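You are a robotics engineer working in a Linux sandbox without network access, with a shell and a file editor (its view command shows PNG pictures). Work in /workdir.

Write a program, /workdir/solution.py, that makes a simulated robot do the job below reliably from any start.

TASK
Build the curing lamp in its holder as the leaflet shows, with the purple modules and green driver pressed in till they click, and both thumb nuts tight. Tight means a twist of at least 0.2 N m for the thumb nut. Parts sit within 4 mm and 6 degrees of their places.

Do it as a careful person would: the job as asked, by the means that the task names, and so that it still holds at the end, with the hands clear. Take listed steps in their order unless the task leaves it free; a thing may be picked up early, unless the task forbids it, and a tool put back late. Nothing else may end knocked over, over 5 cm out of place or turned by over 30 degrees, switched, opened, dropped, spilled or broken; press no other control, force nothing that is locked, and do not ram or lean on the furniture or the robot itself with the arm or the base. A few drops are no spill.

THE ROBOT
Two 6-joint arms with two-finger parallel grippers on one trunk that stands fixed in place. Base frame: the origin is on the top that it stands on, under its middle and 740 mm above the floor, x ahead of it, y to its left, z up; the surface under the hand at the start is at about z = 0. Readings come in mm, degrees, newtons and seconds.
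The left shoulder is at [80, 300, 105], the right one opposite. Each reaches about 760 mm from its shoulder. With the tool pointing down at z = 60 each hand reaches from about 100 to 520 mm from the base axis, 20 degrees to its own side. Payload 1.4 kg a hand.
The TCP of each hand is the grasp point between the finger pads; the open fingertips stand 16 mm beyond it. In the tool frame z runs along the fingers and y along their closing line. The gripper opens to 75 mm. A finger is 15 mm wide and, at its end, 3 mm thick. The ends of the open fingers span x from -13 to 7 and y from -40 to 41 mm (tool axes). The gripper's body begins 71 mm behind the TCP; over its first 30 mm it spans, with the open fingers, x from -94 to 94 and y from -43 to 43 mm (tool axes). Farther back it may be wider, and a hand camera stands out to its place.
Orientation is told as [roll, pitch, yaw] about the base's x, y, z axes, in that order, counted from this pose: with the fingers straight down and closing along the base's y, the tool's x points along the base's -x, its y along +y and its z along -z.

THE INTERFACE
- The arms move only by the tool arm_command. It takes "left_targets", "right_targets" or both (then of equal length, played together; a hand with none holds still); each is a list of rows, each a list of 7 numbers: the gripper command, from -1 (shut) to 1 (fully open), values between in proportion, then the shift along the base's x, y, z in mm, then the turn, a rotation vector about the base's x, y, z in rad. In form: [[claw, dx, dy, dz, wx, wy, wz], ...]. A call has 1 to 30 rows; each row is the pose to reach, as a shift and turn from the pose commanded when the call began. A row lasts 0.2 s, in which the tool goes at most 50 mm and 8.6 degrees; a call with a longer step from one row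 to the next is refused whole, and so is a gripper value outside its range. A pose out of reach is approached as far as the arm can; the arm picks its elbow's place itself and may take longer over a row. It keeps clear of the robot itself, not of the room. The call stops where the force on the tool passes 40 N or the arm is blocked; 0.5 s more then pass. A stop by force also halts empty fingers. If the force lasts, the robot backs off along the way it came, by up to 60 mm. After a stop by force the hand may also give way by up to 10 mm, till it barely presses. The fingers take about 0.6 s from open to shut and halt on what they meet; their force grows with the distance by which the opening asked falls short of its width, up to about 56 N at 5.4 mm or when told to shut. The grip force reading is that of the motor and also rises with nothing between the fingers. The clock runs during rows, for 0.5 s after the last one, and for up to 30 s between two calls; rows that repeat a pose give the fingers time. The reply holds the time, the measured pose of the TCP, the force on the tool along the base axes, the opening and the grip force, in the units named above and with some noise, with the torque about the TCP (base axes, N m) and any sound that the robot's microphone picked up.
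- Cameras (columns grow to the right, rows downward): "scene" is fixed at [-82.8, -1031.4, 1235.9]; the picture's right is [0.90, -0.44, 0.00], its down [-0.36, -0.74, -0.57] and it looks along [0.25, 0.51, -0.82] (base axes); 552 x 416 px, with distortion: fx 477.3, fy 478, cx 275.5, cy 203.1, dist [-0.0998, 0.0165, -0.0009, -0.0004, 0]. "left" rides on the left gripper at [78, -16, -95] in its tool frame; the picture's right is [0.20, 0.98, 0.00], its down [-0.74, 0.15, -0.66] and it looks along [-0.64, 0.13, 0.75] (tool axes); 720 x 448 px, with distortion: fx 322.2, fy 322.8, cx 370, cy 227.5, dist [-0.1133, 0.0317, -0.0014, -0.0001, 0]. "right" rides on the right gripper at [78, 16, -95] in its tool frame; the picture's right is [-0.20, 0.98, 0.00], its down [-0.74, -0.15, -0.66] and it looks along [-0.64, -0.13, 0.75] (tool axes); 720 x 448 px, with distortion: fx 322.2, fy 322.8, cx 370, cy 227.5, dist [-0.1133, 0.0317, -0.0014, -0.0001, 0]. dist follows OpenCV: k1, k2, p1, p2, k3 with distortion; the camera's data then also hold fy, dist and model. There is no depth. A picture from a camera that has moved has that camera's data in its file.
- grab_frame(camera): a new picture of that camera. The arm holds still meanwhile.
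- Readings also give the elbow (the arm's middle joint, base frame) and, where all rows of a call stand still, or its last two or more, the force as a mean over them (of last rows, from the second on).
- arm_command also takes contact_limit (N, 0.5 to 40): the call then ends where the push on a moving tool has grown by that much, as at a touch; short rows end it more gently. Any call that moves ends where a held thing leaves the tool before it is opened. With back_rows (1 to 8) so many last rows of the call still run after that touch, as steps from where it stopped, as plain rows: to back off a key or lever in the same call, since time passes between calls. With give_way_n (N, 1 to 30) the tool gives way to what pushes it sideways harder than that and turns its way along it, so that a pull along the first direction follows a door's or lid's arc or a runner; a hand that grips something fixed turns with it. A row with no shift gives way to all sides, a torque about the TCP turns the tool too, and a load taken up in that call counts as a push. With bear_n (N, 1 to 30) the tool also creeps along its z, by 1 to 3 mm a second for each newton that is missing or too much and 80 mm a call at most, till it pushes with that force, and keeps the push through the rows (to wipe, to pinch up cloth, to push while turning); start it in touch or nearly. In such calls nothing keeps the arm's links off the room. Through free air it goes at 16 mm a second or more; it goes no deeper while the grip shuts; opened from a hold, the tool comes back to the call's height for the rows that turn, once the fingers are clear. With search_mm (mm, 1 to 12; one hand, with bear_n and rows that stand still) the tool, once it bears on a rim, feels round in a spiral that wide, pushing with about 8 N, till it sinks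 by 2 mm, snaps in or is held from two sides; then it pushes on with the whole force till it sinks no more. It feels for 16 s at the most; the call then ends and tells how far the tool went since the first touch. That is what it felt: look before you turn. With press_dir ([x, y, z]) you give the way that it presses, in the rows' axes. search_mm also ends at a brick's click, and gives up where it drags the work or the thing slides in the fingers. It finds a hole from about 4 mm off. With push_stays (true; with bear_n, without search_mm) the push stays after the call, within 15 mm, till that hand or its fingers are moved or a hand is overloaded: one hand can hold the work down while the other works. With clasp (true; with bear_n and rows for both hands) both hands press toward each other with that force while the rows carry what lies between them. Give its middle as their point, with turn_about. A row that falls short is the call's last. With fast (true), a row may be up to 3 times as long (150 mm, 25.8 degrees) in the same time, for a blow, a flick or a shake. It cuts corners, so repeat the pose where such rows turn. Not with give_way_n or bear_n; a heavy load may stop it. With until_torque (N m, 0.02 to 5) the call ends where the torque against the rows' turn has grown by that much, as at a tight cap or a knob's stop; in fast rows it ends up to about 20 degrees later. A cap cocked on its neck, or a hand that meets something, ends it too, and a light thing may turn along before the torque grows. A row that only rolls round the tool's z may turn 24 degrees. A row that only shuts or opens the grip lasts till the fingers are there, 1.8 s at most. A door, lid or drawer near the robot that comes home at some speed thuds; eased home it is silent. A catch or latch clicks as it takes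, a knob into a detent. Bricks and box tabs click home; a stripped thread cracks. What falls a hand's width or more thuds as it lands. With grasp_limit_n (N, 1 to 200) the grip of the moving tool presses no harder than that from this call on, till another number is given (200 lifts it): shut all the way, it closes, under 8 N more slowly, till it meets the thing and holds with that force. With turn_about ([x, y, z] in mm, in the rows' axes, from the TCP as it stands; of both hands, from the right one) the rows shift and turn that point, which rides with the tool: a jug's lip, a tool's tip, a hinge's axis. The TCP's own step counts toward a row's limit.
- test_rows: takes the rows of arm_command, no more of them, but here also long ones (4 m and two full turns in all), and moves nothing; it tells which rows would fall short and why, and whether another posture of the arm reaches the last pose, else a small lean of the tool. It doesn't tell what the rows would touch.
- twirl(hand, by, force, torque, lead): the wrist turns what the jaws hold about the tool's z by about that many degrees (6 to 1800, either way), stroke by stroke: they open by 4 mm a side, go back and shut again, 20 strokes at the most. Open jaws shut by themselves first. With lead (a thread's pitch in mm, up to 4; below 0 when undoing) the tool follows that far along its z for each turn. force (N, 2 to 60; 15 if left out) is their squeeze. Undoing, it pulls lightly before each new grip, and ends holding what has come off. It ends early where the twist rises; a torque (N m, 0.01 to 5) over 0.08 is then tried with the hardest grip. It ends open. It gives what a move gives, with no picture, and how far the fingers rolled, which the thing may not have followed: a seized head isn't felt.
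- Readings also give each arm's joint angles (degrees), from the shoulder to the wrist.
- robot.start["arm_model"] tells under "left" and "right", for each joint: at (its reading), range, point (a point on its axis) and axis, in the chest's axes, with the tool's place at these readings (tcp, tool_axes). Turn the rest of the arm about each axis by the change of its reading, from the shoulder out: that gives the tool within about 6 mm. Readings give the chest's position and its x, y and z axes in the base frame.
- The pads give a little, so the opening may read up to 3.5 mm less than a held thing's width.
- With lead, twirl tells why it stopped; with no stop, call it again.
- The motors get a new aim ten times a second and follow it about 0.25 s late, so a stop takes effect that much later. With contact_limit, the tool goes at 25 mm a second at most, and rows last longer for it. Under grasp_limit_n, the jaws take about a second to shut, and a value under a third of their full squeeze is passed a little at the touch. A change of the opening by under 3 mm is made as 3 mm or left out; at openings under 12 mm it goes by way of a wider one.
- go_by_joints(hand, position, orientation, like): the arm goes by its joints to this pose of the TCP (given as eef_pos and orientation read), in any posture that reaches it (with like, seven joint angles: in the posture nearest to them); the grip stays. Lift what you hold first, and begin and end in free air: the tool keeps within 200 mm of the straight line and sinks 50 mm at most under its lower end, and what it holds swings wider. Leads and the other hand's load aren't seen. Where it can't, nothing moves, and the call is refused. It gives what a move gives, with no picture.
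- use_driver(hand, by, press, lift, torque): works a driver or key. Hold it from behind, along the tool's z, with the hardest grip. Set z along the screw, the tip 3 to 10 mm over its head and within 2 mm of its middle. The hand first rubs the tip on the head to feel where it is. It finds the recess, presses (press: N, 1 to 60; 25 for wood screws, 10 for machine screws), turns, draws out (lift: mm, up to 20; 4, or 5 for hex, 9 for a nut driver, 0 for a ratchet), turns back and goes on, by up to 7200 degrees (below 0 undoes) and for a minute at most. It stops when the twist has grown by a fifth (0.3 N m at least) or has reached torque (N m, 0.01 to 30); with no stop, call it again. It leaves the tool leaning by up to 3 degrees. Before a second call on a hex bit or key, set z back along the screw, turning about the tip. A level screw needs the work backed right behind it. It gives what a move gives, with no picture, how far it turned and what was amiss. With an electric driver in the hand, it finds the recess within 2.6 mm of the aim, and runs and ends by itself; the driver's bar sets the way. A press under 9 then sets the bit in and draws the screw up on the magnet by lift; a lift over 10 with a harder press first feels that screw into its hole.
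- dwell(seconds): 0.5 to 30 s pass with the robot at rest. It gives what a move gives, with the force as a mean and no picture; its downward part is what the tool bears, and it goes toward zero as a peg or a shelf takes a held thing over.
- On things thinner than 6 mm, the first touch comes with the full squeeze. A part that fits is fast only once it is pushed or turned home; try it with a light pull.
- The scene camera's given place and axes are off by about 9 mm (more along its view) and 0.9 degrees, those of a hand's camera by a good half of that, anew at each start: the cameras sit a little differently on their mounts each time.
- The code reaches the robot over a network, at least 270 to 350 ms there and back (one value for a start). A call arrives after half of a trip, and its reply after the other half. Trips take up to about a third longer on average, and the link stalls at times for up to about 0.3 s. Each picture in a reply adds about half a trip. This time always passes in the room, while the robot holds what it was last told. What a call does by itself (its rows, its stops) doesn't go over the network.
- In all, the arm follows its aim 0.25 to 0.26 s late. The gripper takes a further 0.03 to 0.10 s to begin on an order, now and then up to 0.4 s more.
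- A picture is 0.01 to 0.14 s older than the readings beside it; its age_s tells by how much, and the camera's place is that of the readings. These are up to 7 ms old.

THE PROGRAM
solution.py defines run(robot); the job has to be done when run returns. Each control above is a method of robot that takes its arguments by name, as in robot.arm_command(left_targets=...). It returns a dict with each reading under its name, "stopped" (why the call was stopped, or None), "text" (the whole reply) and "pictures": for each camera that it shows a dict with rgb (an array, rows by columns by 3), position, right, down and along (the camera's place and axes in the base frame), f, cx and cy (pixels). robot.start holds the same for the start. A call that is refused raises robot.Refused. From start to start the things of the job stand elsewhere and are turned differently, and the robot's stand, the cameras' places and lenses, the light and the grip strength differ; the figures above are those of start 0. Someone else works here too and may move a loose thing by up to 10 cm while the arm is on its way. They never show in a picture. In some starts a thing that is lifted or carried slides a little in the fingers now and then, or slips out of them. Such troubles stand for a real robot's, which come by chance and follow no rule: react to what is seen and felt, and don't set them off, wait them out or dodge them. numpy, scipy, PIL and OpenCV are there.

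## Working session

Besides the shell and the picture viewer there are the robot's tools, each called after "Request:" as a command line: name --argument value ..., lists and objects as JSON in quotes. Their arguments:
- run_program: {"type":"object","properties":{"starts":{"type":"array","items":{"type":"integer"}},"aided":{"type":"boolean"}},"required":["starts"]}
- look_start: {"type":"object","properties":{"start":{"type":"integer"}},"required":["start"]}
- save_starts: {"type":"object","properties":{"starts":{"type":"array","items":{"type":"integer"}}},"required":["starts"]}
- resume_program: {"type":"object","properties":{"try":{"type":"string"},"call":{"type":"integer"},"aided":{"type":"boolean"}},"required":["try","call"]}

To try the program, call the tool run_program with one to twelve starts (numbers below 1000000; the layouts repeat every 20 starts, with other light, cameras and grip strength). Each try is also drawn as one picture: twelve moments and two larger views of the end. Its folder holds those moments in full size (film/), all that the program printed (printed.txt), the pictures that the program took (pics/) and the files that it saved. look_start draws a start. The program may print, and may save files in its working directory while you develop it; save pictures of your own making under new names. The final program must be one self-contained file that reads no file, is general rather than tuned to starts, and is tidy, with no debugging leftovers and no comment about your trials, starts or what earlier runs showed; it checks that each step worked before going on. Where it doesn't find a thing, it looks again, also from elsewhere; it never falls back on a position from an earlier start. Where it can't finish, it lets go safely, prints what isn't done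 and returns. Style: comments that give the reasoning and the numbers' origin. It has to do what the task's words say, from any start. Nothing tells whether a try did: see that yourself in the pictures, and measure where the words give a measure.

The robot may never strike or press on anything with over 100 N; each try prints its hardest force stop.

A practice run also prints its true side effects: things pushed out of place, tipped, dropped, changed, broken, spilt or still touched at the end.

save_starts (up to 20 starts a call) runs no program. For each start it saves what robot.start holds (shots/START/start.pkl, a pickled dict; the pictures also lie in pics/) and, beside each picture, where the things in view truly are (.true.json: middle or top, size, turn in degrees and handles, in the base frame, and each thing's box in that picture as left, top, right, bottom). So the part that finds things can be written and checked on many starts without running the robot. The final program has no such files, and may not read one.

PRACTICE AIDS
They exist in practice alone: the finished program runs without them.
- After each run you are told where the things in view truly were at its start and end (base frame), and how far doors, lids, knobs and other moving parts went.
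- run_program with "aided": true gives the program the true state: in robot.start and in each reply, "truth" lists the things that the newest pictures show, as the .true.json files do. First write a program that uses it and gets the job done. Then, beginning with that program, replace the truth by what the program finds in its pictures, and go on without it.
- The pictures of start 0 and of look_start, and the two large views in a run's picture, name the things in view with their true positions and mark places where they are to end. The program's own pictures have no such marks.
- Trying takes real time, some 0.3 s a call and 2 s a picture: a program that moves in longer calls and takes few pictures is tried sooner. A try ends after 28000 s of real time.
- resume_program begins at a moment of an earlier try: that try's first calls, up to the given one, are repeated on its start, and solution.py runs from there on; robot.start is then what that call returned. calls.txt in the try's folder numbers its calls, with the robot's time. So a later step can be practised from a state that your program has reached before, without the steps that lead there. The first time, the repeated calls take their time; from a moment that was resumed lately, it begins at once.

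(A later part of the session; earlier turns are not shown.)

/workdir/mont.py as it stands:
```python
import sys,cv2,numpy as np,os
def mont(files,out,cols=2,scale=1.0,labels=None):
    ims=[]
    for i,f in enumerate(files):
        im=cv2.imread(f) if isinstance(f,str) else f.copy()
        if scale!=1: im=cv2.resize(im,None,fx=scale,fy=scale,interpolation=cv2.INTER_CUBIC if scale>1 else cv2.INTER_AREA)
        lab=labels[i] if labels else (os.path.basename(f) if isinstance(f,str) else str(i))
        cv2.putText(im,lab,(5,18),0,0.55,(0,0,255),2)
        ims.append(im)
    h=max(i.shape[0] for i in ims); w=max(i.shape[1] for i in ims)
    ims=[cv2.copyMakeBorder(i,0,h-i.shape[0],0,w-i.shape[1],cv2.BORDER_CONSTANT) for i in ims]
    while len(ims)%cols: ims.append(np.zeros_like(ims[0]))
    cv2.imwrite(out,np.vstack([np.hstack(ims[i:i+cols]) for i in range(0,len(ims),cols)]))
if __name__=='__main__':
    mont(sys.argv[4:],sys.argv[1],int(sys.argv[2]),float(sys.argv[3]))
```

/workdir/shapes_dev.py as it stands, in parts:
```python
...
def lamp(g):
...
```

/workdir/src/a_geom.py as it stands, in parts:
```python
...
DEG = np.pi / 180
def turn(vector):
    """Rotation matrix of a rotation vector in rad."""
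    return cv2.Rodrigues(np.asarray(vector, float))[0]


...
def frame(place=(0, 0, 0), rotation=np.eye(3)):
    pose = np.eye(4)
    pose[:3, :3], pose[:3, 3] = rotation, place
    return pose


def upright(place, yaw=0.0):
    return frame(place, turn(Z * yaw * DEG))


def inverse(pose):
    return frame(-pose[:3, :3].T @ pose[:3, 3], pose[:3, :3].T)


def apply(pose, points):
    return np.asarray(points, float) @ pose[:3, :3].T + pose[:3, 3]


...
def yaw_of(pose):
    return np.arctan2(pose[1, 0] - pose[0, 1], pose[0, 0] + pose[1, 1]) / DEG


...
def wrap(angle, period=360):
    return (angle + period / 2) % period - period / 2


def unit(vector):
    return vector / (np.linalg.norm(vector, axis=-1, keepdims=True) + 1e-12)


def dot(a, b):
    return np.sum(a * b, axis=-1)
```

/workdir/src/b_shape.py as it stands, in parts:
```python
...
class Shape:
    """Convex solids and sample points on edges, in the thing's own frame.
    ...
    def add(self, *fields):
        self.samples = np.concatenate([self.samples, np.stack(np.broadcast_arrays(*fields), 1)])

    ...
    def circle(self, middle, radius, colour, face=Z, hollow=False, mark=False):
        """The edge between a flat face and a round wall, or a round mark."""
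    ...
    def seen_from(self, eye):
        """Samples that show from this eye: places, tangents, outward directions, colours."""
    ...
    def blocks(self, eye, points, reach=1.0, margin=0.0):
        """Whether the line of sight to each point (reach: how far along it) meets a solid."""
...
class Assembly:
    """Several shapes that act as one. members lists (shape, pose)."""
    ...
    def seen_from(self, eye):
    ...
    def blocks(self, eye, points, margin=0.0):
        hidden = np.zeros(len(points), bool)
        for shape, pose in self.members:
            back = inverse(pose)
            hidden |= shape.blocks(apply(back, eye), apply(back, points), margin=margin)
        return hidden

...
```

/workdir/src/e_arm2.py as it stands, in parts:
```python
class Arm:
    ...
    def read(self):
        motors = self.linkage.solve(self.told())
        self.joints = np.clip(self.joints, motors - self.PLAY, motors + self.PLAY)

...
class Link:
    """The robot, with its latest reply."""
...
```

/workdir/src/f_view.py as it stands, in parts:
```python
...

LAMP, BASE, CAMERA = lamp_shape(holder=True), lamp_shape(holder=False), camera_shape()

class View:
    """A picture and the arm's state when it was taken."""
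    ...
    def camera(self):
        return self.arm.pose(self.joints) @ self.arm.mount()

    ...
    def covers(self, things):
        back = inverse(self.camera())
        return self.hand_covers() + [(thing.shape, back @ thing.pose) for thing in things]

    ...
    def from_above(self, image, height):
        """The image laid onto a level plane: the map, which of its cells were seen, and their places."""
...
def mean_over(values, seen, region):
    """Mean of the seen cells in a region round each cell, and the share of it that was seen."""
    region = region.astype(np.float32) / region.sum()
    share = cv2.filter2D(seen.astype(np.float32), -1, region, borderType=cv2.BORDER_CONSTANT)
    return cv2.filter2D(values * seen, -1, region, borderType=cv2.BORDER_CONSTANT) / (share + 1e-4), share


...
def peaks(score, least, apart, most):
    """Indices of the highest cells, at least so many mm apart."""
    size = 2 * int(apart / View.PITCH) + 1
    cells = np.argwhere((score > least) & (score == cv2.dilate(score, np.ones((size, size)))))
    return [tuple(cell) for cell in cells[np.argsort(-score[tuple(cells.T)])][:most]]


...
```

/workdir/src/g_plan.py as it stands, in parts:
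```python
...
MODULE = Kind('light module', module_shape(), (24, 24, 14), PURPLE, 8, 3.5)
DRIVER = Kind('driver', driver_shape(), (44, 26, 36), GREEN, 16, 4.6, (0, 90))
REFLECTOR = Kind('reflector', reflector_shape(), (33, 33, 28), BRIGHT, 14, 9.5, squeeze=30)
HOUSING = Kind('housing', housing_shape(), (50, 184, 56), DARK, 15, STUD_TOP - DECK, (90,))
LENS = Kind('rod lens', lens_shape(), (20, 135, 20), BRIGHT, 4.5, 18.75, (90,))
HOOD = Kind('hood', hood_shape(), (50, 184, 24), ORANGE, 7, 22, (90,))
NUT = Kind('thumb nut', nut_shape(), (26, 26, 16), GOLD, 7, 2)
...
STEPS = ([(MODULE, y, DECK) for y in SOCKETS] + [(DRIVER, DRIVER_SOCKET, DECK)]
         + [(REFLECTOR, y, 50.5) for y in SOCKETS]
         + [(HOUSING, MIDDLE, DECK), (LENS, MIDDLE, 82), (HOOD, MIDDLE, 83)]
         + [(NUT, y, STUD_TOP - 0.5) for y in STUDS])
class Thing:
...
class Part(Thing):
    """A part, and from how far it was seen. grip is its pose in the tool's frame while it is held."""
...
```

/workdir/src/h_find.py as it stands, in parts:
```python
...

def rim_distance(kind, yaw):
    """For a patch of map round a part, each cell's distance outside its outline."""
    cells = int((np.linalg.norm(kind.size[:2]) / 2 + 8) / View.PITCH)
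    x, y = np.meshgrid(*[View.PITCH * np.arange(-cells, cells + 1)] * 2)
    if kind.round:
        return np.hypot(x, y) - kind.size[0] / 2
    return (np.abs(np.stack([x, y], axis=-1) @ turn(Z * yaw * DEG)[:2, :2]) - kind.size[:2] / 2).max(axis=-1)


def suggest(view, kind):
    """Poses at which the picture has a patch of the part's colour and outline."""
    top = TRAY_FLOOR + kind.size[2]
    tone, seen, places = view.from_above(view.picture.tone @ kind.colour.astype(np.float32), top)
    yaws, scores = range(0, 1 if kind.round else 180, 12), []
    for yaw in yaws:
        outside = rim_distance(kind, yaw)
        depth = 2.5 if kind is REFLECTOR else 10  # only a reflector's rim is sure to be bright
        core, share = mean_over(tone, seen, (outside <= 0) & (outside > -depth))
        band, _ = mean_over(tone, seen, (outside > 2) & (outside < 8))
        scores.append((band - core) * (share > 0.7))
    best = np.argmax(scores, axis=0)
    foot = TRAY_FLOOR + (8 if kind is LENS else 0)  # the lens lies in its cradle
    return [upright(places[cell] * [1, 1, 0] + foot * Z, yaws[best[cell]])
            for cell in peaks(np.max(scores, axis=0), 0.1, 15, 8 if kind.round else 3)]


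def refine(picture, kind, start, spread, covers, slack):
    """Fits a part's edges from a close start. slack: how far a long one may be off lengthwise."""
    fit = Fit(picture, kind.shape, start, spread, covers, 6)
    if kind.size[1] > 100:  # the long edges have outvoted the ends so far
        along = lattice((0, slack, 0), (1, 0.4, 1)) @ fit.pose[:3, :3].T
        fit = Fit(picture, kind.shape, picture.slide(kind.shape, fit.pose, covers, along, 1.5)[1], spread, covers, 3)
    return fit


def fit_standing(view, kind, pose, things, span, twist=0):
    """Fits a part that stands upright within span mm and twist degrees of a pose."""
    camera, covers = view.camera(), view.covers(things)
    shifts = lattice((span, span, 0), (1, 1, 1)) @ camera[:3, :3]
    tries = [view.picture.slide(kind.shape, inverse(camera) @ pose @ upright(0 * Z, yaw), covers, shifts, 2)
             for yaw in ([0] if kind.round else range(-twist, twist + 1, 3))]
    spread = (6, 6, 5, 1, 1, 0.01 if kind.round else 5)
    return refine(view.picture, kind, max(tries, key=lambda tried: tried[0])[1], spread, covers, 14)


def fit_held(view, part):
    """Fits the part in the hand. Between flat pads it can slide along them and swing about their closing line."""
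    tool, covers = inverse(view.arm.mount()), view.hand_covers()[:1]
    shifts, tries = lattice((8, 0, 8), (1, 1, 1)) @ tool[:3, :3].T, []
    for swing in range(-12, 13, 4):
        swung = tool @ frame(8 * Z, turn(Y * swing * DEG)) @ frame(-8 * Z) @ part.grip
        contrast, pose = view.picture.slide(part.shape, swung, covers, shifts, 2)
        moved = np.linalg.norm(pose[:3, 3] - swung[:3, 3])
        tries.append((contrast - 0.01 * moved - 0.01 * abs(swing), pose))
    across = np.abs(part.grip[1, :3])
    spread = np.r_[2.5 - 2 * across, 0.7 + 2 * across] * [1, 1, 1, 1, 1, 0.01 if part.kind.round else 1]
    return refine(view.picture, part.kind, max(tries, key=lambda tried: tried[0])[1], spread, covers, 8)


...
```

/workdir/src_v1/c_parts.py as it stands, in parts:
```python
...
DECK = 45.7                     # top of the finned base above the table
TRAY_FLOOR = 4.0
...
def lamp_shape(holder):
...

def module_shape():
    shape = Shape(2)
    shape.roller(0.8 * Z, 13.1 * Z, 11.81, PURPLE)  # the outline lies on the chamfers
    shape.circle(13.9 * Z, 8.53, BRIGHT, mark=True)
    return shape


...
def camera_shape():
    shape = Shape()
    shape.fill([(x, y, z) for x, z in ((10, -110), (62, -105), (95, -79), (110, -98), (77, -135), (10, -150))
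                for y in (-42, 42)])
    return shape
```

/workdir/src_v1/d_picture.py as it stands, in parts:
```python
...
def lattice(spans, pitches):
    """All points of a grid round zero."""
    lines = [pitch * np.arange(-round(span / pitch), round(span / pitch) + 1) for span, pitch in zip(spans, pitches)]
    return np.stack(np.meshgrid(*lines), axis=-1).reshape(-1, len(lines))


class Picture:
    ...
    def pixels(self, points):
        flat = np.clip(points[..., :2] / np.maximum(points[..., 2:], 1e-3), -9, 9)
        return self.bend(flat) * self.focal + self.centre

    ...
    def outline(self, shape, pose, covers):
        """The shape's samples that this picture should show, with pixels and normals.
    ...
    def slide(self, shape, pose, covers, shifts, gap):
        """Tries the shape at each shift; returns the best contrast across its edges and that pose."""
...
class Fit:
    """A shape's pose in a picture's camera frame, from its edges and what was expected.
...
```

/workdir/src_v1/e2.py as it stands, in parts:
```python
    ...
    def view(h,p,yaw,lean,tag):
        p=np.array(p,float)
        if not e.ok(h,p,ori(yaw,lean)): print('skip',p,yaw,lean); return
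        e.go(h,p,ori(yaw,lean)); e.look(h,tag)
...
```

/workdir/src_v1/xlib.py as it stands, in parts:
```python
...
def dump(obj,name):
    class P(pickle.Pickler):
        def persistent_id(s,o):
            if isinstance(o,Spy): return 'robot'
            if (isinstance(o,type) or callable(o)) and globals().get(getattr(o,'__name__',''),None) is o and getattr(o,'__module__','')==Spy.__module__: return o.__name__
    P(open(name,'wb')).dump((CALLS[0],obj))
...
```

```bash
cd /workdir && cat > dev.py <<'E'
import pickle,json,glob,sys,time
def note(*a): pass
say=mark=note
for _f in 'a_geom b_shape c_parts d_picture e_arm e_arm2 f_view g_plan h_find'.split(): exec(compile(open(f'/workdir/src/{_f}.py').read(),_f,'exec'))
from mont import mont
np.set_printoptions(precision=2,suppress=True,linewidth=200)
class Fake:
    def __init__(s,start): s.start=start
KIND={'light module':MODULE,'reflector':REFLECTOR,'thumb nut':NUT,'driver block':DRIVER,'lamp housing':HOUSING,'glare hood':HOOD,'rod lens':LENS}
KIND.update({k.name:k for k in list(KIND.values())})
def truepose(k): return upright((*k['centre'][:2],0 if k['name']=='finned lamp base' else k['foot_top_z'][0]),k['yaw']+(0 if k['name']=='rod lens' else 90))
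def log(run): return pickle.load(open(glob.glob(f'/workdir/runs/{run}*')[-1]+'/log.pkl','rb'))
def views(run,final=True):
    L=log(run);start=L[0][1]
    if 'arm_model' not in start or len(start.get('pictures',{}))<3: start=log(L[-1][3])[0][1]
    link=Link(Fake(start));V=[]
    for a,e in zip(link.arms,L[-1][1]): a.errors=e
    for l in L:
        if l[0]!='pic': continue
        d=l[3];link.reply=d['reply'];a=link.arms[l[1]=='left'];a.joints=d['joints'];a.load=None
        if d['load']: a.load=Part(KIND[d['load'][0]],None);a.load.grip=d['load'][1]
        v=View(a,l[4]);v.tag,v.truth,v.d,v.part,v.call=l[2],l[5],d,a.load,d['call']
        v.lamp=Thing(Assembly((BASE,np.eye(4)),*[(k.shape,frame((0,y,z-5.5*(k is NUT)))) for k,y,z in STEPS[:d['done']]]),L[-1][2] if d['lamp'] is None else d['lamp'])
        v.kind=STEPS[min(d['done'],11)][0];V.append(v)
    return V
def draw(v,fits=(),box=(0,0,720,448),sc=1,shapes=()):
    im=cv2.resize((255*(v.picture.rgb[box[1]:box[3],box[0]:box[2],::-1]/255)**.75).astype(np.uint8),None,fx=sc,fy=sc,interpolation=cv2.INTER_CUBIC)
    def dots(P,cols):
        for p,c in zip(P,cols): cv2.circle(im,tuple(np.round(((p-box[:2]+.5)*sc-.5)*8).astype(int)),8,c,-1,cv2.LINE_AA,3)
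    for f in fits:
        if f.count: dots(v.picture.pixels(apply(f.pose,f.place)),[(0,255,0) if ok else (0,0,255) for ok in f.found])
    for s,p in shapes:
        P=v.picture.outline(s,p,[])[1];dots(P,[(0,255,255)]*len(P))
    return im
E
cat > pv.py <<'E'
from dev import *
run,tags=sys.argv[1:3];cols=int(sys.argv[3]) if len(sys.argv)>3 else 3
V=[v for v in views(run) if v.tag in tags.split(',') or str(v.call) in tags.split(',')]
box=eval(sys.argv[4]) if len(sys.argv)>4 else (160,20,580,320);sc=float(sys.argv[5]) if len(sys.argv)>5 else 1
mont([draw(v,(),box,sc) for v in V],'v/a.png',cols,labels=[f'{v.call} {v.tag}' for v in V])
E
python - <<'E'
from dev import *
V=[v for v in views('019_start2') if v.tag=='over'][:6];I=[]
for v in V:
    f=Fit(v.picture,v.lamp.shape,inverse(v.camera())@v.lamp.pose,(1,1,.7,.15,.15,.4),v.covers([]),4);print(v.call,v.arm.side,f.share,f.count)
    I.append(draw(v,[f],(180,20,560,330),1.3))
mont(I,'v/a.png',3)
E
```

```text
34 left 0.4444444444444444 64
63 right 0.9567307692307693 199
88 left 0.2968036529680365 65
116 left 0.3776595744680851 71
126 left 0.39069767441860465 84
158 right 0.23140495867768596 56
```

View /workdir/v/a.png

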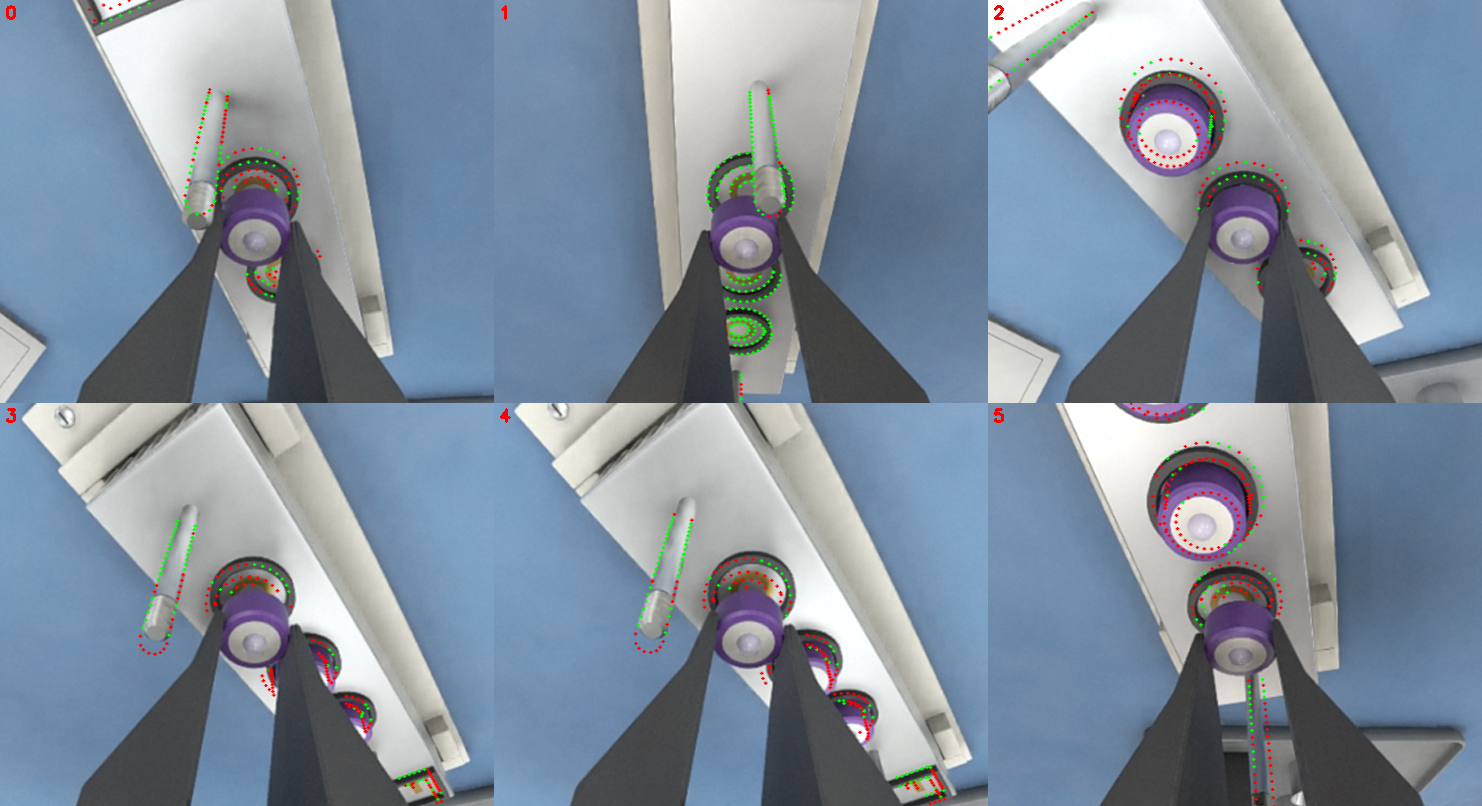

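```bash
cd /workdir && python - <<'E'
from dev import *
V=views('019_start5');W=views('019_start9')
I=[draw(V[i]) for i in (0,1,7)]
W=[v for v in W if v.d['done']==3][:3]
I+=[draw(v) for v in W]
mont([cv2.resize(i,None,fx=.7,fy=.7,interpolation=cv2.INTER_AREA) for i in I],'v/a.png',3)
L=log('019_start9')
for l in L:
    if l[0]=='note' and l[3]=='driver' and l[4]>.4: print(l[1],l[3:6],l[6][:3,3],l[7])
L=log('019_start0')
print([(n,p[:3,3].round()) for n,p in [l for l in L if l[0]=='pic'][-1][3]['loose']])
E
```

```text
22 ('driver', 0.4032258064516129, 50) [ 178.03 -619.37   10.45] 633.6694035783015
22 ('driver', 0.5048543689320388, 104) [ 193.27 -617.47   10.8 ] 837.1294389036747
101 ('driver', 0.45454545454545453, 5) [ 295.25 -264.11    3.94] 315.2058971601783
133 ('driver', 0.4174757281553398, 86) [ 494.88 -371.02    1.9 ] 423.4446360551145
[('rod lens', array([ 276., -314.,    9.])), ('hood', array([ 292., -280.,    0.])), ('reflector', array([ 335., -404.,    4.])), ('housing', array([342.,  40.,   6.])), ('thumb nut', array([ 397., -605.,   12.])), ('rod lens', array([ 378., -654.,   12.])), ('thumb nut', array([ 247., -681.,    4.])), ('thumb nut', array([ 248., -752.,    3.])), ('hood', array([ 388., -650.,    4.])), ('rod lens', array([377.,  34.,  10.]))]
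```

View /workdir/v/a.png

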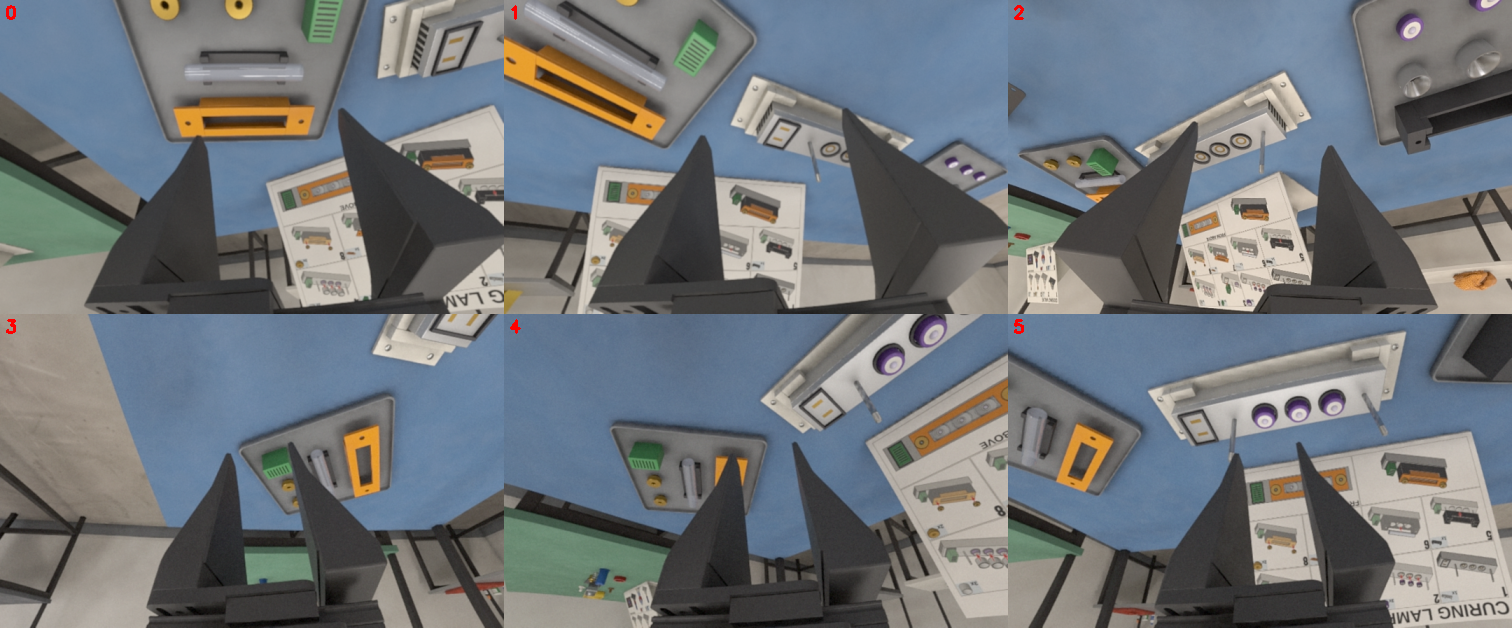

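```bash
cd /workdir && cat > t6.py <<'E'
from dev import *
from multiprocessing import Pool
def one(run):
    V=[v for v in views(run) if v.tag in('','hover') and v.part is None and v.d['done']<11];out=[];t0=time.time()
    T0=json.load(open('layouts.json'))[str(int(run.split('start')[1])%20)]
    Lp=[k for k in T0 if k['name']=='finned lamp base'][0];M=log(run)[-1][2]@inverse(truepose(Lp))
    for v in V:
        for kind in {s[0] for s in STEPS[v.d['done']:]}:
            P=[M@truepose(k) for k in (v.truth or T0) if KIND.get(k['name']) is kind and k['foot_top_z'][0]<20];hit=set()
            for sc,pose in suggest(v,kind,True):
                if pose[0,3]>490: continue
                f=fit_standing(v,kind,pose,[v.lamp],6,6);new=v.camera()@f.pose
                if not f.count: continue
                d=[np.linalg.norm((new-p)[:2,3]) for p in P]+[999];j=np.argmin(d)
                vis=len(f.place)/len(kind.shape.seen_from(inverse(f.pose)[:3,3])[0]);con=v.picture.slide(kind.shape,f.pose,v.covers([v.lamp]),np.zeros((1,3)),2)[0]
                dy=wrap(yaw_of(new)-yaw_of(P[j]),180)*(not kind.round) if P else 0;dist=np.linalg.norm(f.pose[:3,3])
                ok=d[j]<10+.04*dist and abs(dy)<8
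                out.append((run,v.call,kind.name,ok,sc,f.share,vis,con,d[j],dy,new[2,3],*new[:2,3],dist))
                if ok: hit.add(j)
            for j,p in enumerate(P):
                q=inverse(v.camera())@p;n=len(v.picture.outline(kind.shape,q,v.covers([v.lamp]))[0])/len(kind.shape.seen_from(inverse(q)[:3,3])[0])
                if n>.85 and j not in hit: out.append((run,v.call,kind.name,None,n,*p[:2,3],np.linalg.norm(q[:3,3])))
    print(run,len(V),round(time.time()-t0,1))
    return out
if __name__=='__main__':
    R=sum(Pool(2).map(one,sys.argv[1:]),[])
    pickle.dump(R,open('det.pkl','wb'))
E
cat > t7.py <<'E'
from dev import *
R=pickle.load(open('det.pkl','rb'));far=float(sys.argv[1])
for kind in (MODULE,DRIVER,REFLECTOR,HOUSING,LENS,HOOD,NUT):
    K=[r for r in R if r[2]==kind.name and r[-1]<far];A=np.array([r[4:] for r in K if r[3]])
    q=lambda x:np.percentile(x,[0,5,25,50,100])
    print(kind.name,len(A),sum(r[3] is not None and not r[3] for r in K),'missed',[(r[0][4:],r[1],int(r[-1])) for r in K if r[3] is None][:9])
    if len(A): print('  T score',q(A[:,0]),'share',q(A[:,1]),'vis',q(A[:,2]),'con',q(A[:,3]))
    F=[r for r in K if r[3] is not None and not r[3] and r[6]>.6];F.sort(key=lambda r:-r[5]-r[7])
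    for r in F[:4]: print('   F',r[0][4:],r[1],np.array(r[4:]))
E
python - <<'E'
s=open('src/h_find.py').read()
s=s.replace("def suggest(view, kind):","def suggest(view, kind, dbg=False):").replace("    return [upright(places[cell]","    if dbg: return [(np.max(scores,axis=0)[cell],upright(places[cell] * [1, 1, 0] + foot * Z, yaws[best[cell]])) for cell in peaks(np.max(scores, axis=0), 0.1, 15, 8 if kind.round else 3)]  #DBG\n    return [upright(places[cell]")
open('src/h_find.py','w').write(s)
E
export OMP_NUM_THREADS=1 OPENBLAS_NUM_THREADS=1; python t6.py 019_start9 019_start2 019_start0; python t7.py 520
```

```text
light module 191 11 missed []
  T score [0.08 0.09 0.11 0.14 0.35] share [0.07 0.11 0.15 0.2  1.  ] vis [ 4.   8.  10.5 14.  76. ] con [  0.25   0.76 471.96 540.03 777.85]
   F /006_start4 5 [  0.16   0.96  48.    28.45   0.     3.62 271.58 399.58 304.99]
   F /006_start6 4 [  0.29   1.    74.     6.46  -0.     5.81 213.63  74.57 372.95]
   F /006_start13 4 [  0.36   0.96  72.     5.4    0.     8.17 230.9  176.76 478.92]
   F /006_start7 4 [  0.24   0.97  73.     4.3   -0.     5.11 165.07  45.32 360.58]
driver 0 81 missed []
   F /006_start9 4 [  0.1    0.13  26.   712.91  69.98   5.18 181.8   66.87 380.42]
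   F /006_start9 4 [  0.09   0.09  19.   643.47  19.32   3.94 159.27  -3.05 335.39]
   F /006_start13 4 [  0.1    0.13  26.   627.27 -47.8    4.68 223.   101.16 422.24]
   F /006_start8 4 [  0.1    0.07  15.   618.36  27.61   3.47 224.74  -4.52 346.36]
reflector 238 18 missed []
  T score [0.21 0.26 0.28 0.3  0.58] share [0.12 0.22 0.31 0.36 0.83] vis [ 18.    28.85  41.25  50.   122.  ] con [   0.01    5.67  143.72  325.11 1004.88]
   F /006_start4 6 [  0.12   0.25  37.   277.27   0.     4.82 245.95 622.38 363.5 ]
   F /006_start6 4 [  0.32   0.25  37.   116.97  -0.     7.18 393.86 123.79 467.71]
   F /006_start4 7 [  0.34   0.18  26.   114.49   0.     4.96 461.8  314.44 434.95]
   F /006_start10 4 [  0.31   0.26  39.   114.22  -0.     6.09 345.13  75.63 431.42]
housing 0 82 missed []
   F /006_start9 3 [   0.3     0.09   30.    868.58    6.92    2.01  143.72 -818.03  507.17]
   F /006_start10 3 [   0.31    0.08   28.    838.06  -13.49    1.87  139.21 -805.79  489.84]
   F /006_start13 3 [   0.32    0.49  131.    699.07   -6.71    6.52  215.86 -597.5   357.3 ]
   F /006_start1 3 [   0.35    0.31   88.    674.95  -32.9     6.96  297.1  -613.26  381.91]
rod lens 0 92 missed []
   F /006_start4 6 [   0.29    0.44   72.   1001.19   85.96    3.5   239.68  639.78  374.26]
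   F /006_start8 4 [  0.44   0.47  73.   791.05 -29.08   5.19 446.73 111.64 515.06]
   F /006_start1 4 [  0.43   0.55  65.   770.57  31.42   4.86 390.29 111.91 485.14]
   F /006_start4 7 [  0.46   0.18  17.   768.83 -46.72   7.89 526.88 359.36 496.07]
hood 0 100 missed []
   F /006_start13 6 [   0.18    0.1    19.   1163.17   17.8     3.42  537.39  493.44  487.23]
   F /006_start13 6 [   0.17    0.25   71.   1096.48  -72.75    7.39  526.33  427.44  465.3 ]
   F /006_start13 5 [   0.21    0.21   45.   1077.12  -72.14    7.08  462.22  422.23  417.43]
   F /006_start13 6 [   0.13    0.19   47.   1062.41  -73.05    4.47  278.5   427.88  308.91]
thumb nut 41 199 missed []
  T score [0.35 0.38 0.47 0.49 0.76] share [0.23 0.25 0.34 0.4  0.98] vis [10. 14. 19. 23. 59.] con [  1.35   6.06 128.01 142.8  187.17]
   F /006_start13 6 [   0.14    0.21   12.   1098.59    0.      4.31  545.25  414.88  481.3 ]
   F /006_start13 5 [   0.14    0.16    9.   1091.76    0.      4.94  547.74  406.39  475.09]
   F /006_start13 6 [   0.11    0.13    8.   1081.61    0.      4.25  499.23  415.06  444.84]
   F /006_start13 6 [   0.12    0.15    9.   1070.88    0.      4.1   468.08  414.97  421.26]multiprocessing.pool.RemoteTraceback: 
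"""
Traceback (most recent call last):
  File "/workdir/t6.py", line 16, in one
    dy=wrap(yaw_of(new)-yaw_of(P[j]),180)*(not kind.round) if P else 0;dist=np.linalg.norm(f.pose[:3,3])
                               ~^^^
IndexError: list index out of range
"""

The above exception was the direct cause of the following exception:

Traceback (most recent call last):
  File "/workdir/t6.py", line 26, in <module>
    R=sum(Pool(2).map(one,sys.argv[1:]),[])
          ~~~~~~~~~~~^^^^^^^^^^^^^^^^^^
IndexError: list index out of range
```

```bash
cd /workdir && sed -i 's/if P else 0;dist/if j<len(P) else 0;dist/' t6.py && export OMP_NUM_THREADS=1 OPENBLAS_NUM_THREADS=1; python t6.py 019_start9 019_start2 019_start0 && python t7.py 520
```

```text
019_start9 34 119.0
019_start2 36 88.8
019_start0 17 56.8
light module 38 39 missed []
  T score [0.1  0.15 0.2  0.21 0.35] share [0.16 0.32 0.98 0.99 1.  ] vis [0.32 0.51 1.   1.   1.  ] con [0.11 0.21 0.8  0.83 0.91]
   F start9 3 [   0.24    0.35    1.      0.36  641.05    0.      7.47  334.54 -617.57  462.5 ]
   F start9 3 [   0.17    0.36    1.      0.33  650.41    0.      1.85  339.56 -625.85  473.66]
   F start0 3 [   0.14    0.24    1.      0.25  624.79    0.      3.76  290.14 -597.78  425.85]
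   F start2 3 [   0.23    0.32    1.      0.16  773.34    0.      3.74  357.43 -503.15  415.56]
driver 7 50 missed [('start9', 95, 386), ('start9', 97, 410), ('start9', 127, 303), ('start9', 129, 351)]
  T score [0.27 0.28 0.33 0.36 0.39] share [0.74 0.82 1.   1.   1.  ] vis [0.76 0.83 1.   1.   1.  ] con [0.29 0.38 0.68 0.91 0.95]
   F start9 133 [   0.2     0.42    1.      0.2   411.97  -58.56    1.9   494.88 -371.02  423.44]
   F start9 129 [   0.26    0.4     1.      0.21  406.12  -26.34    4.29  486.05 -370.07  357.42]
   F start9 97 [   0.29    0.32    1.      0.24    2.59  -38.08    5.54  187.11 -646.09  408.42]
   F start9 131 [   0.24    0.39    0.78    0.16  405.54  -47.36    4.17  486.88 -371.8   347.34]
reflector 70 326 missed [('start9', 20, 337), ('start9', 101, 356), ('start9', 103, 405), ('start9', 108, 343), ('start9', 108, 381), ('start2', 15, 337), ('start2', 19, 485), ('start2', 19, 426), ('start2', 197, 281)]
  T score [0.19 0.23 0.3  0.35 0.67] share [0.16 0.19 0.4  0.78 0.97] vis [0.61 0.64 1.   1.   1.01] con [0.24 0.26 0.42 0.56 0.86]
   F start2 12 [   0.33    0.57    1.      0.62  549.46    0.      3.91  287.64 -375.35  444.34]
   F start2 12 [   0.32    0.57    1.      0.56  604.34    0.      3.23  274.74 -430.25  473.46]
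   F start2 17 [  0.28   0.53   0.77   0.58 117.25   0.     3.83 375.76 106.24 415.52]
   F start2 12 [   0.32    0.51    1.      0.59  580.84    0.      4.39  279.08 -406.78  459.3 ]
housing 9 144 missed [('start9', 16, 371), ('start9', 22, 382), ('start9', 101, 420), ('start9', 116, 326), ('start9', 133, 338), ('start2', 19, 502), ('start0', 140, 208)]
  T score [0.38 0.39 0.39 0.48 0.64] share [0.12 0.17 0.32 0.75 0.9 ] vis [0.55 0.59 0.68 0.84 1.  ] con [0.22 0.26 0.39 0.65 0.8 ]
   F start9 22 [  0.45   0.44   1.     0.51  13.15   8.05   5.76 294.43  37.92 376.11]
   F start2 263 [  0.51   0.51   0.85   0.41  20.29  -0.17   5.29 362.99 200.13 213.06]
   F start2 19 [  0.51   0.44   1.     0.4   22.95 -14.39   5.03 348.63 225.2  495.33]
   F start0 140 [  0.41   0.47   0.78   0.32  30.28  -0.07   5.19 331.98  10.33 191.94]
rod lens 3 126 missed [('start9', 3, 486), ('start9', 97, 447), ('start9', 99, 486), ('start9', 129, 368), ('start2', 3, 339), ('start2', 12, 475), ('start2', 288, 217)]
  T score [0.42 0.42 0.43 0.43 0.44] share [0.92 0.92 0.94 0.95 0.97] vis [0.67 0.68 0.7  0.73 1.  ] con [0.79 0.79 0.8  0.81 0.91]
   F start9 9 [   0.54    0.93    1.      0.86  407.56  -32.21   11.36  458.66 -307.14  381.96]
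   F start9 7 [   0.47    0.88    1.      0.83  402.63  -31.94   24.96  448.25 -307.79  360.88]
   F start9 7 [   0.48    0.86    1.      0.85  369.99  -31.85   24.06  449.01 -344.21  334.93]
   F start2 172 [   0.56    0.9     0.66    0.73   69.75    0.12    4.4   352.26 -455.52  239.87]
hood 12 122 missed []
  T score [0.7  0.76 0.87 0.95 1.05] share [0.81 0.82 0.91 0.98 1.  ] vis [0.72 0.78 0.86 0.99 1.  ] con [0.97 0.97 0.98 0.98 0.99]
   F start2 172 [   0.74    0.71    0.76    0.69   21.86   -0.04    4.48  361.94 -427.91  244.04]
   F start0 95 [   0.78    0.63    0.82    0.62   22.7     0.49    3.55  388.08 -649.79  246.76]
   F start2 326 [   0.64    0.64    0.87    0.59   46.83   -0.1     6.21  368.38 -403.79  198.55]
   F start2 176 [   0.73    0.6     0.82    0.59   35.71    0.      5.07  365.9  -414.64  245.6 ]
thumb nut 17 350 missed []
  T score [0.48 0.5  0.53 0.6  0.77] share [0.85 0.87 0.91 0.97 1.  ] vis [0.72 0.86 1.   1.   1.  ] con [0.93 0.94 0.95 0.96 0.97]
   F start9 95 [   0.52    0.57    1.      0.63  129.87   -0.      4.8   384.06 -724.15  515.77]
   F start9 101 [   0.46    0.54    1.      0.54  466.65   -0.      4.21  495.7  -334.94  465.12]
   F start2 7 [  0.16   0.68   0.74   0.4  453.09   0.     4.   332.1   21.41 456.79]
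   F start9 101 [   0.44    0.5     1.      0.55  566.87   -0.      3.65  495.86 -217.55  455.83]
```

```bash
cd /workdir && python - <<'E'
def sub(f,a,b,n=1):
    s=open(f).read();assert s.count(a)>=1,(f,a);open(f,'w').write(s.replace(a,b) if n==0 else s.replace(a,b,n))
s=open('src/h_find.py').read()
a=s.index('def rim_distance');b=s.index('def refine')
s=s[:a]+'''def patch(kind, yaw):
    """For the map cells round a part: how far each is outside its outline, and on which side of its length."""
    cells = int((np.linalg.norm(kind.size[:2]) / 2 + 8) / View.PITCH)
    offsets = np.stack(np.meshgrid(*[View.PITCH * np.arange(-cells, cells + 1)] * 2), axis=-1) @ turn(Z * yaw * DEG)[:2, :2]
    if kind.round:
        return np.linalg.norm(offsets, axis=-1) - kind.size[0] / 2, offsets[..., 0] > 0
    return (np.abs(offsets) - kind.size[:2] / 2).max(axis=-1), offsets[..., 0] > 0


def suggest(view, kind, lamp, dbg=False):
    """Poses at which the picture has a patch of the part's colour and outline."""
    foot = TRAY_FLOOR + (8 if kind is LENS else 0)  # the lens lies in its cradle
    top = foot + kind.size[2] * (1 if kind.round else 0.6)
    tone, seen, places = view.from_above(view.picture.tone @ kind.colour.astype(np.float32), top)
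    eye, back = view.camera()[:3, 3], inverse(lamp.pose)
    wanted = seen & (np.linalg.norm(places - eye, axis=-1) < SIGHT) & (places[..., 0] < 480)  # short of the leaflet
    wanted[wanted] = ~HOLDER.blocks(apply(back, eye), apply(back, places[wanted]))
    yaws, scores = range(0, 1 if kind.round else 180, 15), []
    for yaw in yaws:
        outside, side = patch(kind, yaw)
        depth = 2.5 if kind is REFLECTOR else 10  # only a reflector's rim is sure to be bright
        core, share = mean_over(tone, seen, (outside <= 0) & (outside > -depth))
        bands = [mean_over(tone, seen, (outside > 2) & (outside < 8) & half)[0] for half in (side, ~side)]
        scores.append(((np.minimum(*bands) if kind is LENS else np.mean(bands, axis=0)) - core) * (share > 0.7) * wanted)
    best = np.argmax(scores, axis=0)
    if dbg: return [(np.max(scores,axis=0)[cell],upright(places[cell] * [1, 1, 0] + foot * Z, yaws[best[cell]])) for cell in peaks(np.max(scores, axis=0), 0.1, 15, 8 if kind.round else 3)]  #DBG
    return [upright(places[cell] * [1, 1, 0] + foot * Z, yaws[best[cell]])
            for cell in peaks(np.max(scores, axis=0), 0.1, 15, 8 if kind.round else 3)]


'''+s[b:]
a=s.index('def fit_standing');b=s.index('def fit_held')
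s=s[:a]+'''def fit_standing(view, kind, pose, things, span, twist=0):
    """Fits a part that stands upright within span mm and twist degrees of a pose."""
    camera, covers = view.camera(), view.covers(things)
    pose, pitch = inverse(camera) @ pose, 0 if kind.round else 500 / kind.size[1]  # degrees for 4 mm at its ends
    for span, fineness, twist in ((span, 2, twist), (2, 0.7, pitch / 2)):
        shifts = lattice((span, span, 0), (fineness,) * 3) @ camera[:3, :3]
        yaws = lattice([twist], [pitch * fineness / 2])[:, 0] if pitch else [0]
        pose = max((view.picture.slide(kind.shape, pose @ upright(0 * Z, yaw), covers, shifts, 1 + fineness) for yaw in yaws),
                   key=lambda tried: tried[0])[1]
    return refine(view.picture, kind, pose, (6, 6, 5, 1, 1, 0.01 if kind.round else 5), covers, 14)


def evidence(fit, picture):
    """The share of edges found, on that one of the part's four sides on which it is least."""
    if not fit.count:
        return 0.0
    along = unit(picture.pixels(apply(fit.pose, fit.place + Y)) - picture.pixels(apply(fit.pose, fit.place)))
    sides = np.round(np.arctan2(dot(fit.normal, along[:, ::-1] * [-1, 1]), dot(fit.normal, along)) / DEG / 90) % 4
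    return min(fit.found[sides == side].sum() / ((sides == side).sum() + 1) for side in range(4))


'''+s[b:]
s=s.replace("def patch","SIGHT = 480  # mm; farther off, the small parts are under 20 pixels wide\n\n\ndef patch",1)
open('src/h_find.py','w').write(s)
sub('src/c_parts.py','def module_shape','''def holder_shape():
    """Roughly what the empty lamp hides."""
    shape = Shape()
    shape.box((-45, -160, 0), (45, 160, 6))
    shape.box((-38, -138, 0), (38, 138, 22))
    shape.box((-30, -126, 0), (30, 126, DECK + 4))
    return shape


def module_shape''')
sub('src/f_view.py',"LAMP, BASE, CAMERA = lamp_shape(holder=True), lamp_shape(holder=False), camera_shape()","LAMP, BASE, HOLDER, CAMERA = lamp_shape(holder=True), lamp_shape(holder=False), holder_shape(), camera_shape()")
sub('t6.py',"suggest(v,kind,True)","suggest(v,kind,v.lamp,True)")
sub('t6.py',"[v.lamp],6,6)","[v.lamp],*((6,0) if kind.round else (10,90) if kind is DRIVER else (24,15)))")
sub('t6.py',"f.share,vis,con,","f.share,vis,evidence(f,v.picture),")
sub('t6.py',"if n>.85 and j not in hit","if n>.85 and j not in hit and np.linalg.norm(q[:3,3])<460")
E
export OMP_NUM_THREADS=1 OPENBLAS_NUM_THREADS=1; python t6.py 019_start9 019_start2 019_start0 && python t7.py 520
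```

```text
019_start9 34 173.2
019_start2 36 115.2
019_start0 17 83.1
light module 38 34 missed []
  T score [0.1  0.15 0.2  0.21 0.36] share [0.26 0.83 0.98 1.   1.  ] vis [0.32 0.51 1.   1.   1.  ] con [0.   0.   0.85 0.91 0.95]
   F start2 12 [   0.11    0.4     1.      0.06  584.41    0.      7.23  310.73 -382.68  460.7 ]
   F start9 3 [   0.24    0.35    1.      0.07  642.69    0.      6.68  335.43 -619.02  464.35]
   F start9 3 [   0.17    0.37    1.      0.    649.02    0.      2.75  338.81 -624.62  471.96]
   F start0 3 [   0.23    0.34    0.71    0.    670.76    0.      3.57  271.56 -647.    457.63]
driver 12 58 missed []
  T score [0.26 0.26 0.31 0.34 0.38] share [0.49 0.54 0.99 1.   1.  ] vis [0.87 0.88 0.97 1.   1.  ] con [0.   0.28 0.95 0.97 0.98]
   F start9 99 [   0.16    0.5     0.91    0.4   407.72  -38.84    3.74  492.24 -374.44  443.87]
   F start9 101 [   0.14    0.49    1.      0.31  412.35  -47.7     4.89  491.02 -366.25  468.59]
   F start9 131 [   0.15    0.46    0.79    0.31  410.57  -44.29    4.8   487.74 -365.36  345.92]
   F start9 3 [   0.12    0.5     1.      0.27  414.07  -41.77    5.26  491.65 -364.41  442.12]
reflector 77 466 missed [('start9', 20, 337), ('start9', 49, 203), ('start9', 108, 381), ('start2', 202, 199), ('start0', 140, 188)]
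  T score [0.15 0.19 0.29 0.34 0.67] share [0.21 0.23 0.4  0.79 0.97] vis [0.47 0.61 1.   1.   1.  ] con [0.   0.   0.12 0.57 0.93]
   F start2 12 [   0.33    0.57    1.      0.42  577.7     0.      2.76  282.72 -403.63  460.06]
   F start9 95 [   0.22    0.5     1.      0.44  598.46    0.      3.4   245.29 -616.    381.9 ]
   F start0 16 [  0.36   0.54   0.98   0.39  34.68   0.     5.7  262.01  29.98 333.75]
   F start2 5 [   0.19    0.56    0.71    0.37  401.61    0.      3.24  261.08 -227.1   315.96]
housing 53 157 missed [('start9', 16, 371)]
  T score [0.19 0.36 0.42 0.45 0.74] share [0.46 0.51 0.74 0.84 1.  ] vis [0.39 0.55 0.68 0.84 1.  ] con [0.25 0.31 0.43 0.61 0.85]
   F start9 133 [   0.38    0.69    0.82    0.42  368.88   12.63   16.43  476.44 -293.2   371.47]
   F start2 3 [   0.42    0.55    0.89    0.31  663.96    2.26   -1.97  355.95 -444.9   392.49]
   F start9 97 [   0.35    0.69    0.7     0.09  357.59   13.08    8.49  467.95 -284.85  421.16]
   F start9 25 [  0.56   0.67   0.68   0.09  22.65  -0.7    4.52 302.02  12.48 237.15]
rod lens 6 203 missed [('start9', 129, 368), ('start2', 3, 339)]
  T score [0.27 0.28 0.33 0.41 0.48] share [0.79 0.8  0.83 0.87 0.95] vis [0.68 0.76 1.   1.   1.  ] con [0.   0.17 0.71 0.76 0.82]
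   F start9 9 [   0.51    0.93    1.      0.27  407.3   -32.22   11.16  458.75 -307.48  382.36]
   F start9 9 [   0.5     0.93    1.      0.27  407.93  -32.2    11.63  458.52 -306.67  381.41]
   F start0 140 [  0.21   0.77   0.89   0.25 724.03 -20.9   10.52 381.57  47.92 220.97]
   F start2 172 [   0.5     0.91    0.66    0.     69.88    0.06    4.21  352.44 -455.44  240.12]
hood 22 196 missed []
  T score [0.24 0.33 0.38 0.76 1.02] share [0.29 0.7  0.86 0.98 1.  ] vis [0.65 0.65 0.95 1.   1.  ] con [0.07 0.08 0.61 0.82 0.97]
   F start2 176 [   0.75    0.67    0.85    0.11   24.41    0.01    5.09  363.   -425.57  250.34]
   F start2 326 [   0.7     0.71    0.98    0.03   23.46   -0.11    6.27  362.45 -426.39  209.23]
   F start2 3 [   0.49    0.54    0.88    0.11   28.17    0.4     3.28  350.32 -476.55  399.02]
   F start2 176 [   0.7     0.63    0.84    0.     28.45    0.03    4.97  349.65 -476.69  277.75]
thumb nut 17 565 missed []
  T score [0.48 0.49 0.53 0.6  0.77] share [0.85 0.87 0.92 0.97 1.  ] vis [0.72 0.86 1.   1.   1.  ] con [0.64 0.69 0.73 0.81 0.91]
   F start9 101 [   0.16    0.54    1.      0.29  563.85   -0.      6.92  490.41 -218.08  449.48]
   F start9 9 [   0.11    0.8     0.65    0.    314.54   -0.      4.97  345.13 -425.22  471.53]
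   F start9 101 [   0.14    0.5     1.      0.27  464.87   -0.      7.3   490.59 -333.57  459.01]
   F start2 10 [   0.15    0.55    0.79    0.2   194.89    0.      4.65  254.39 -225.64  476.13]
```

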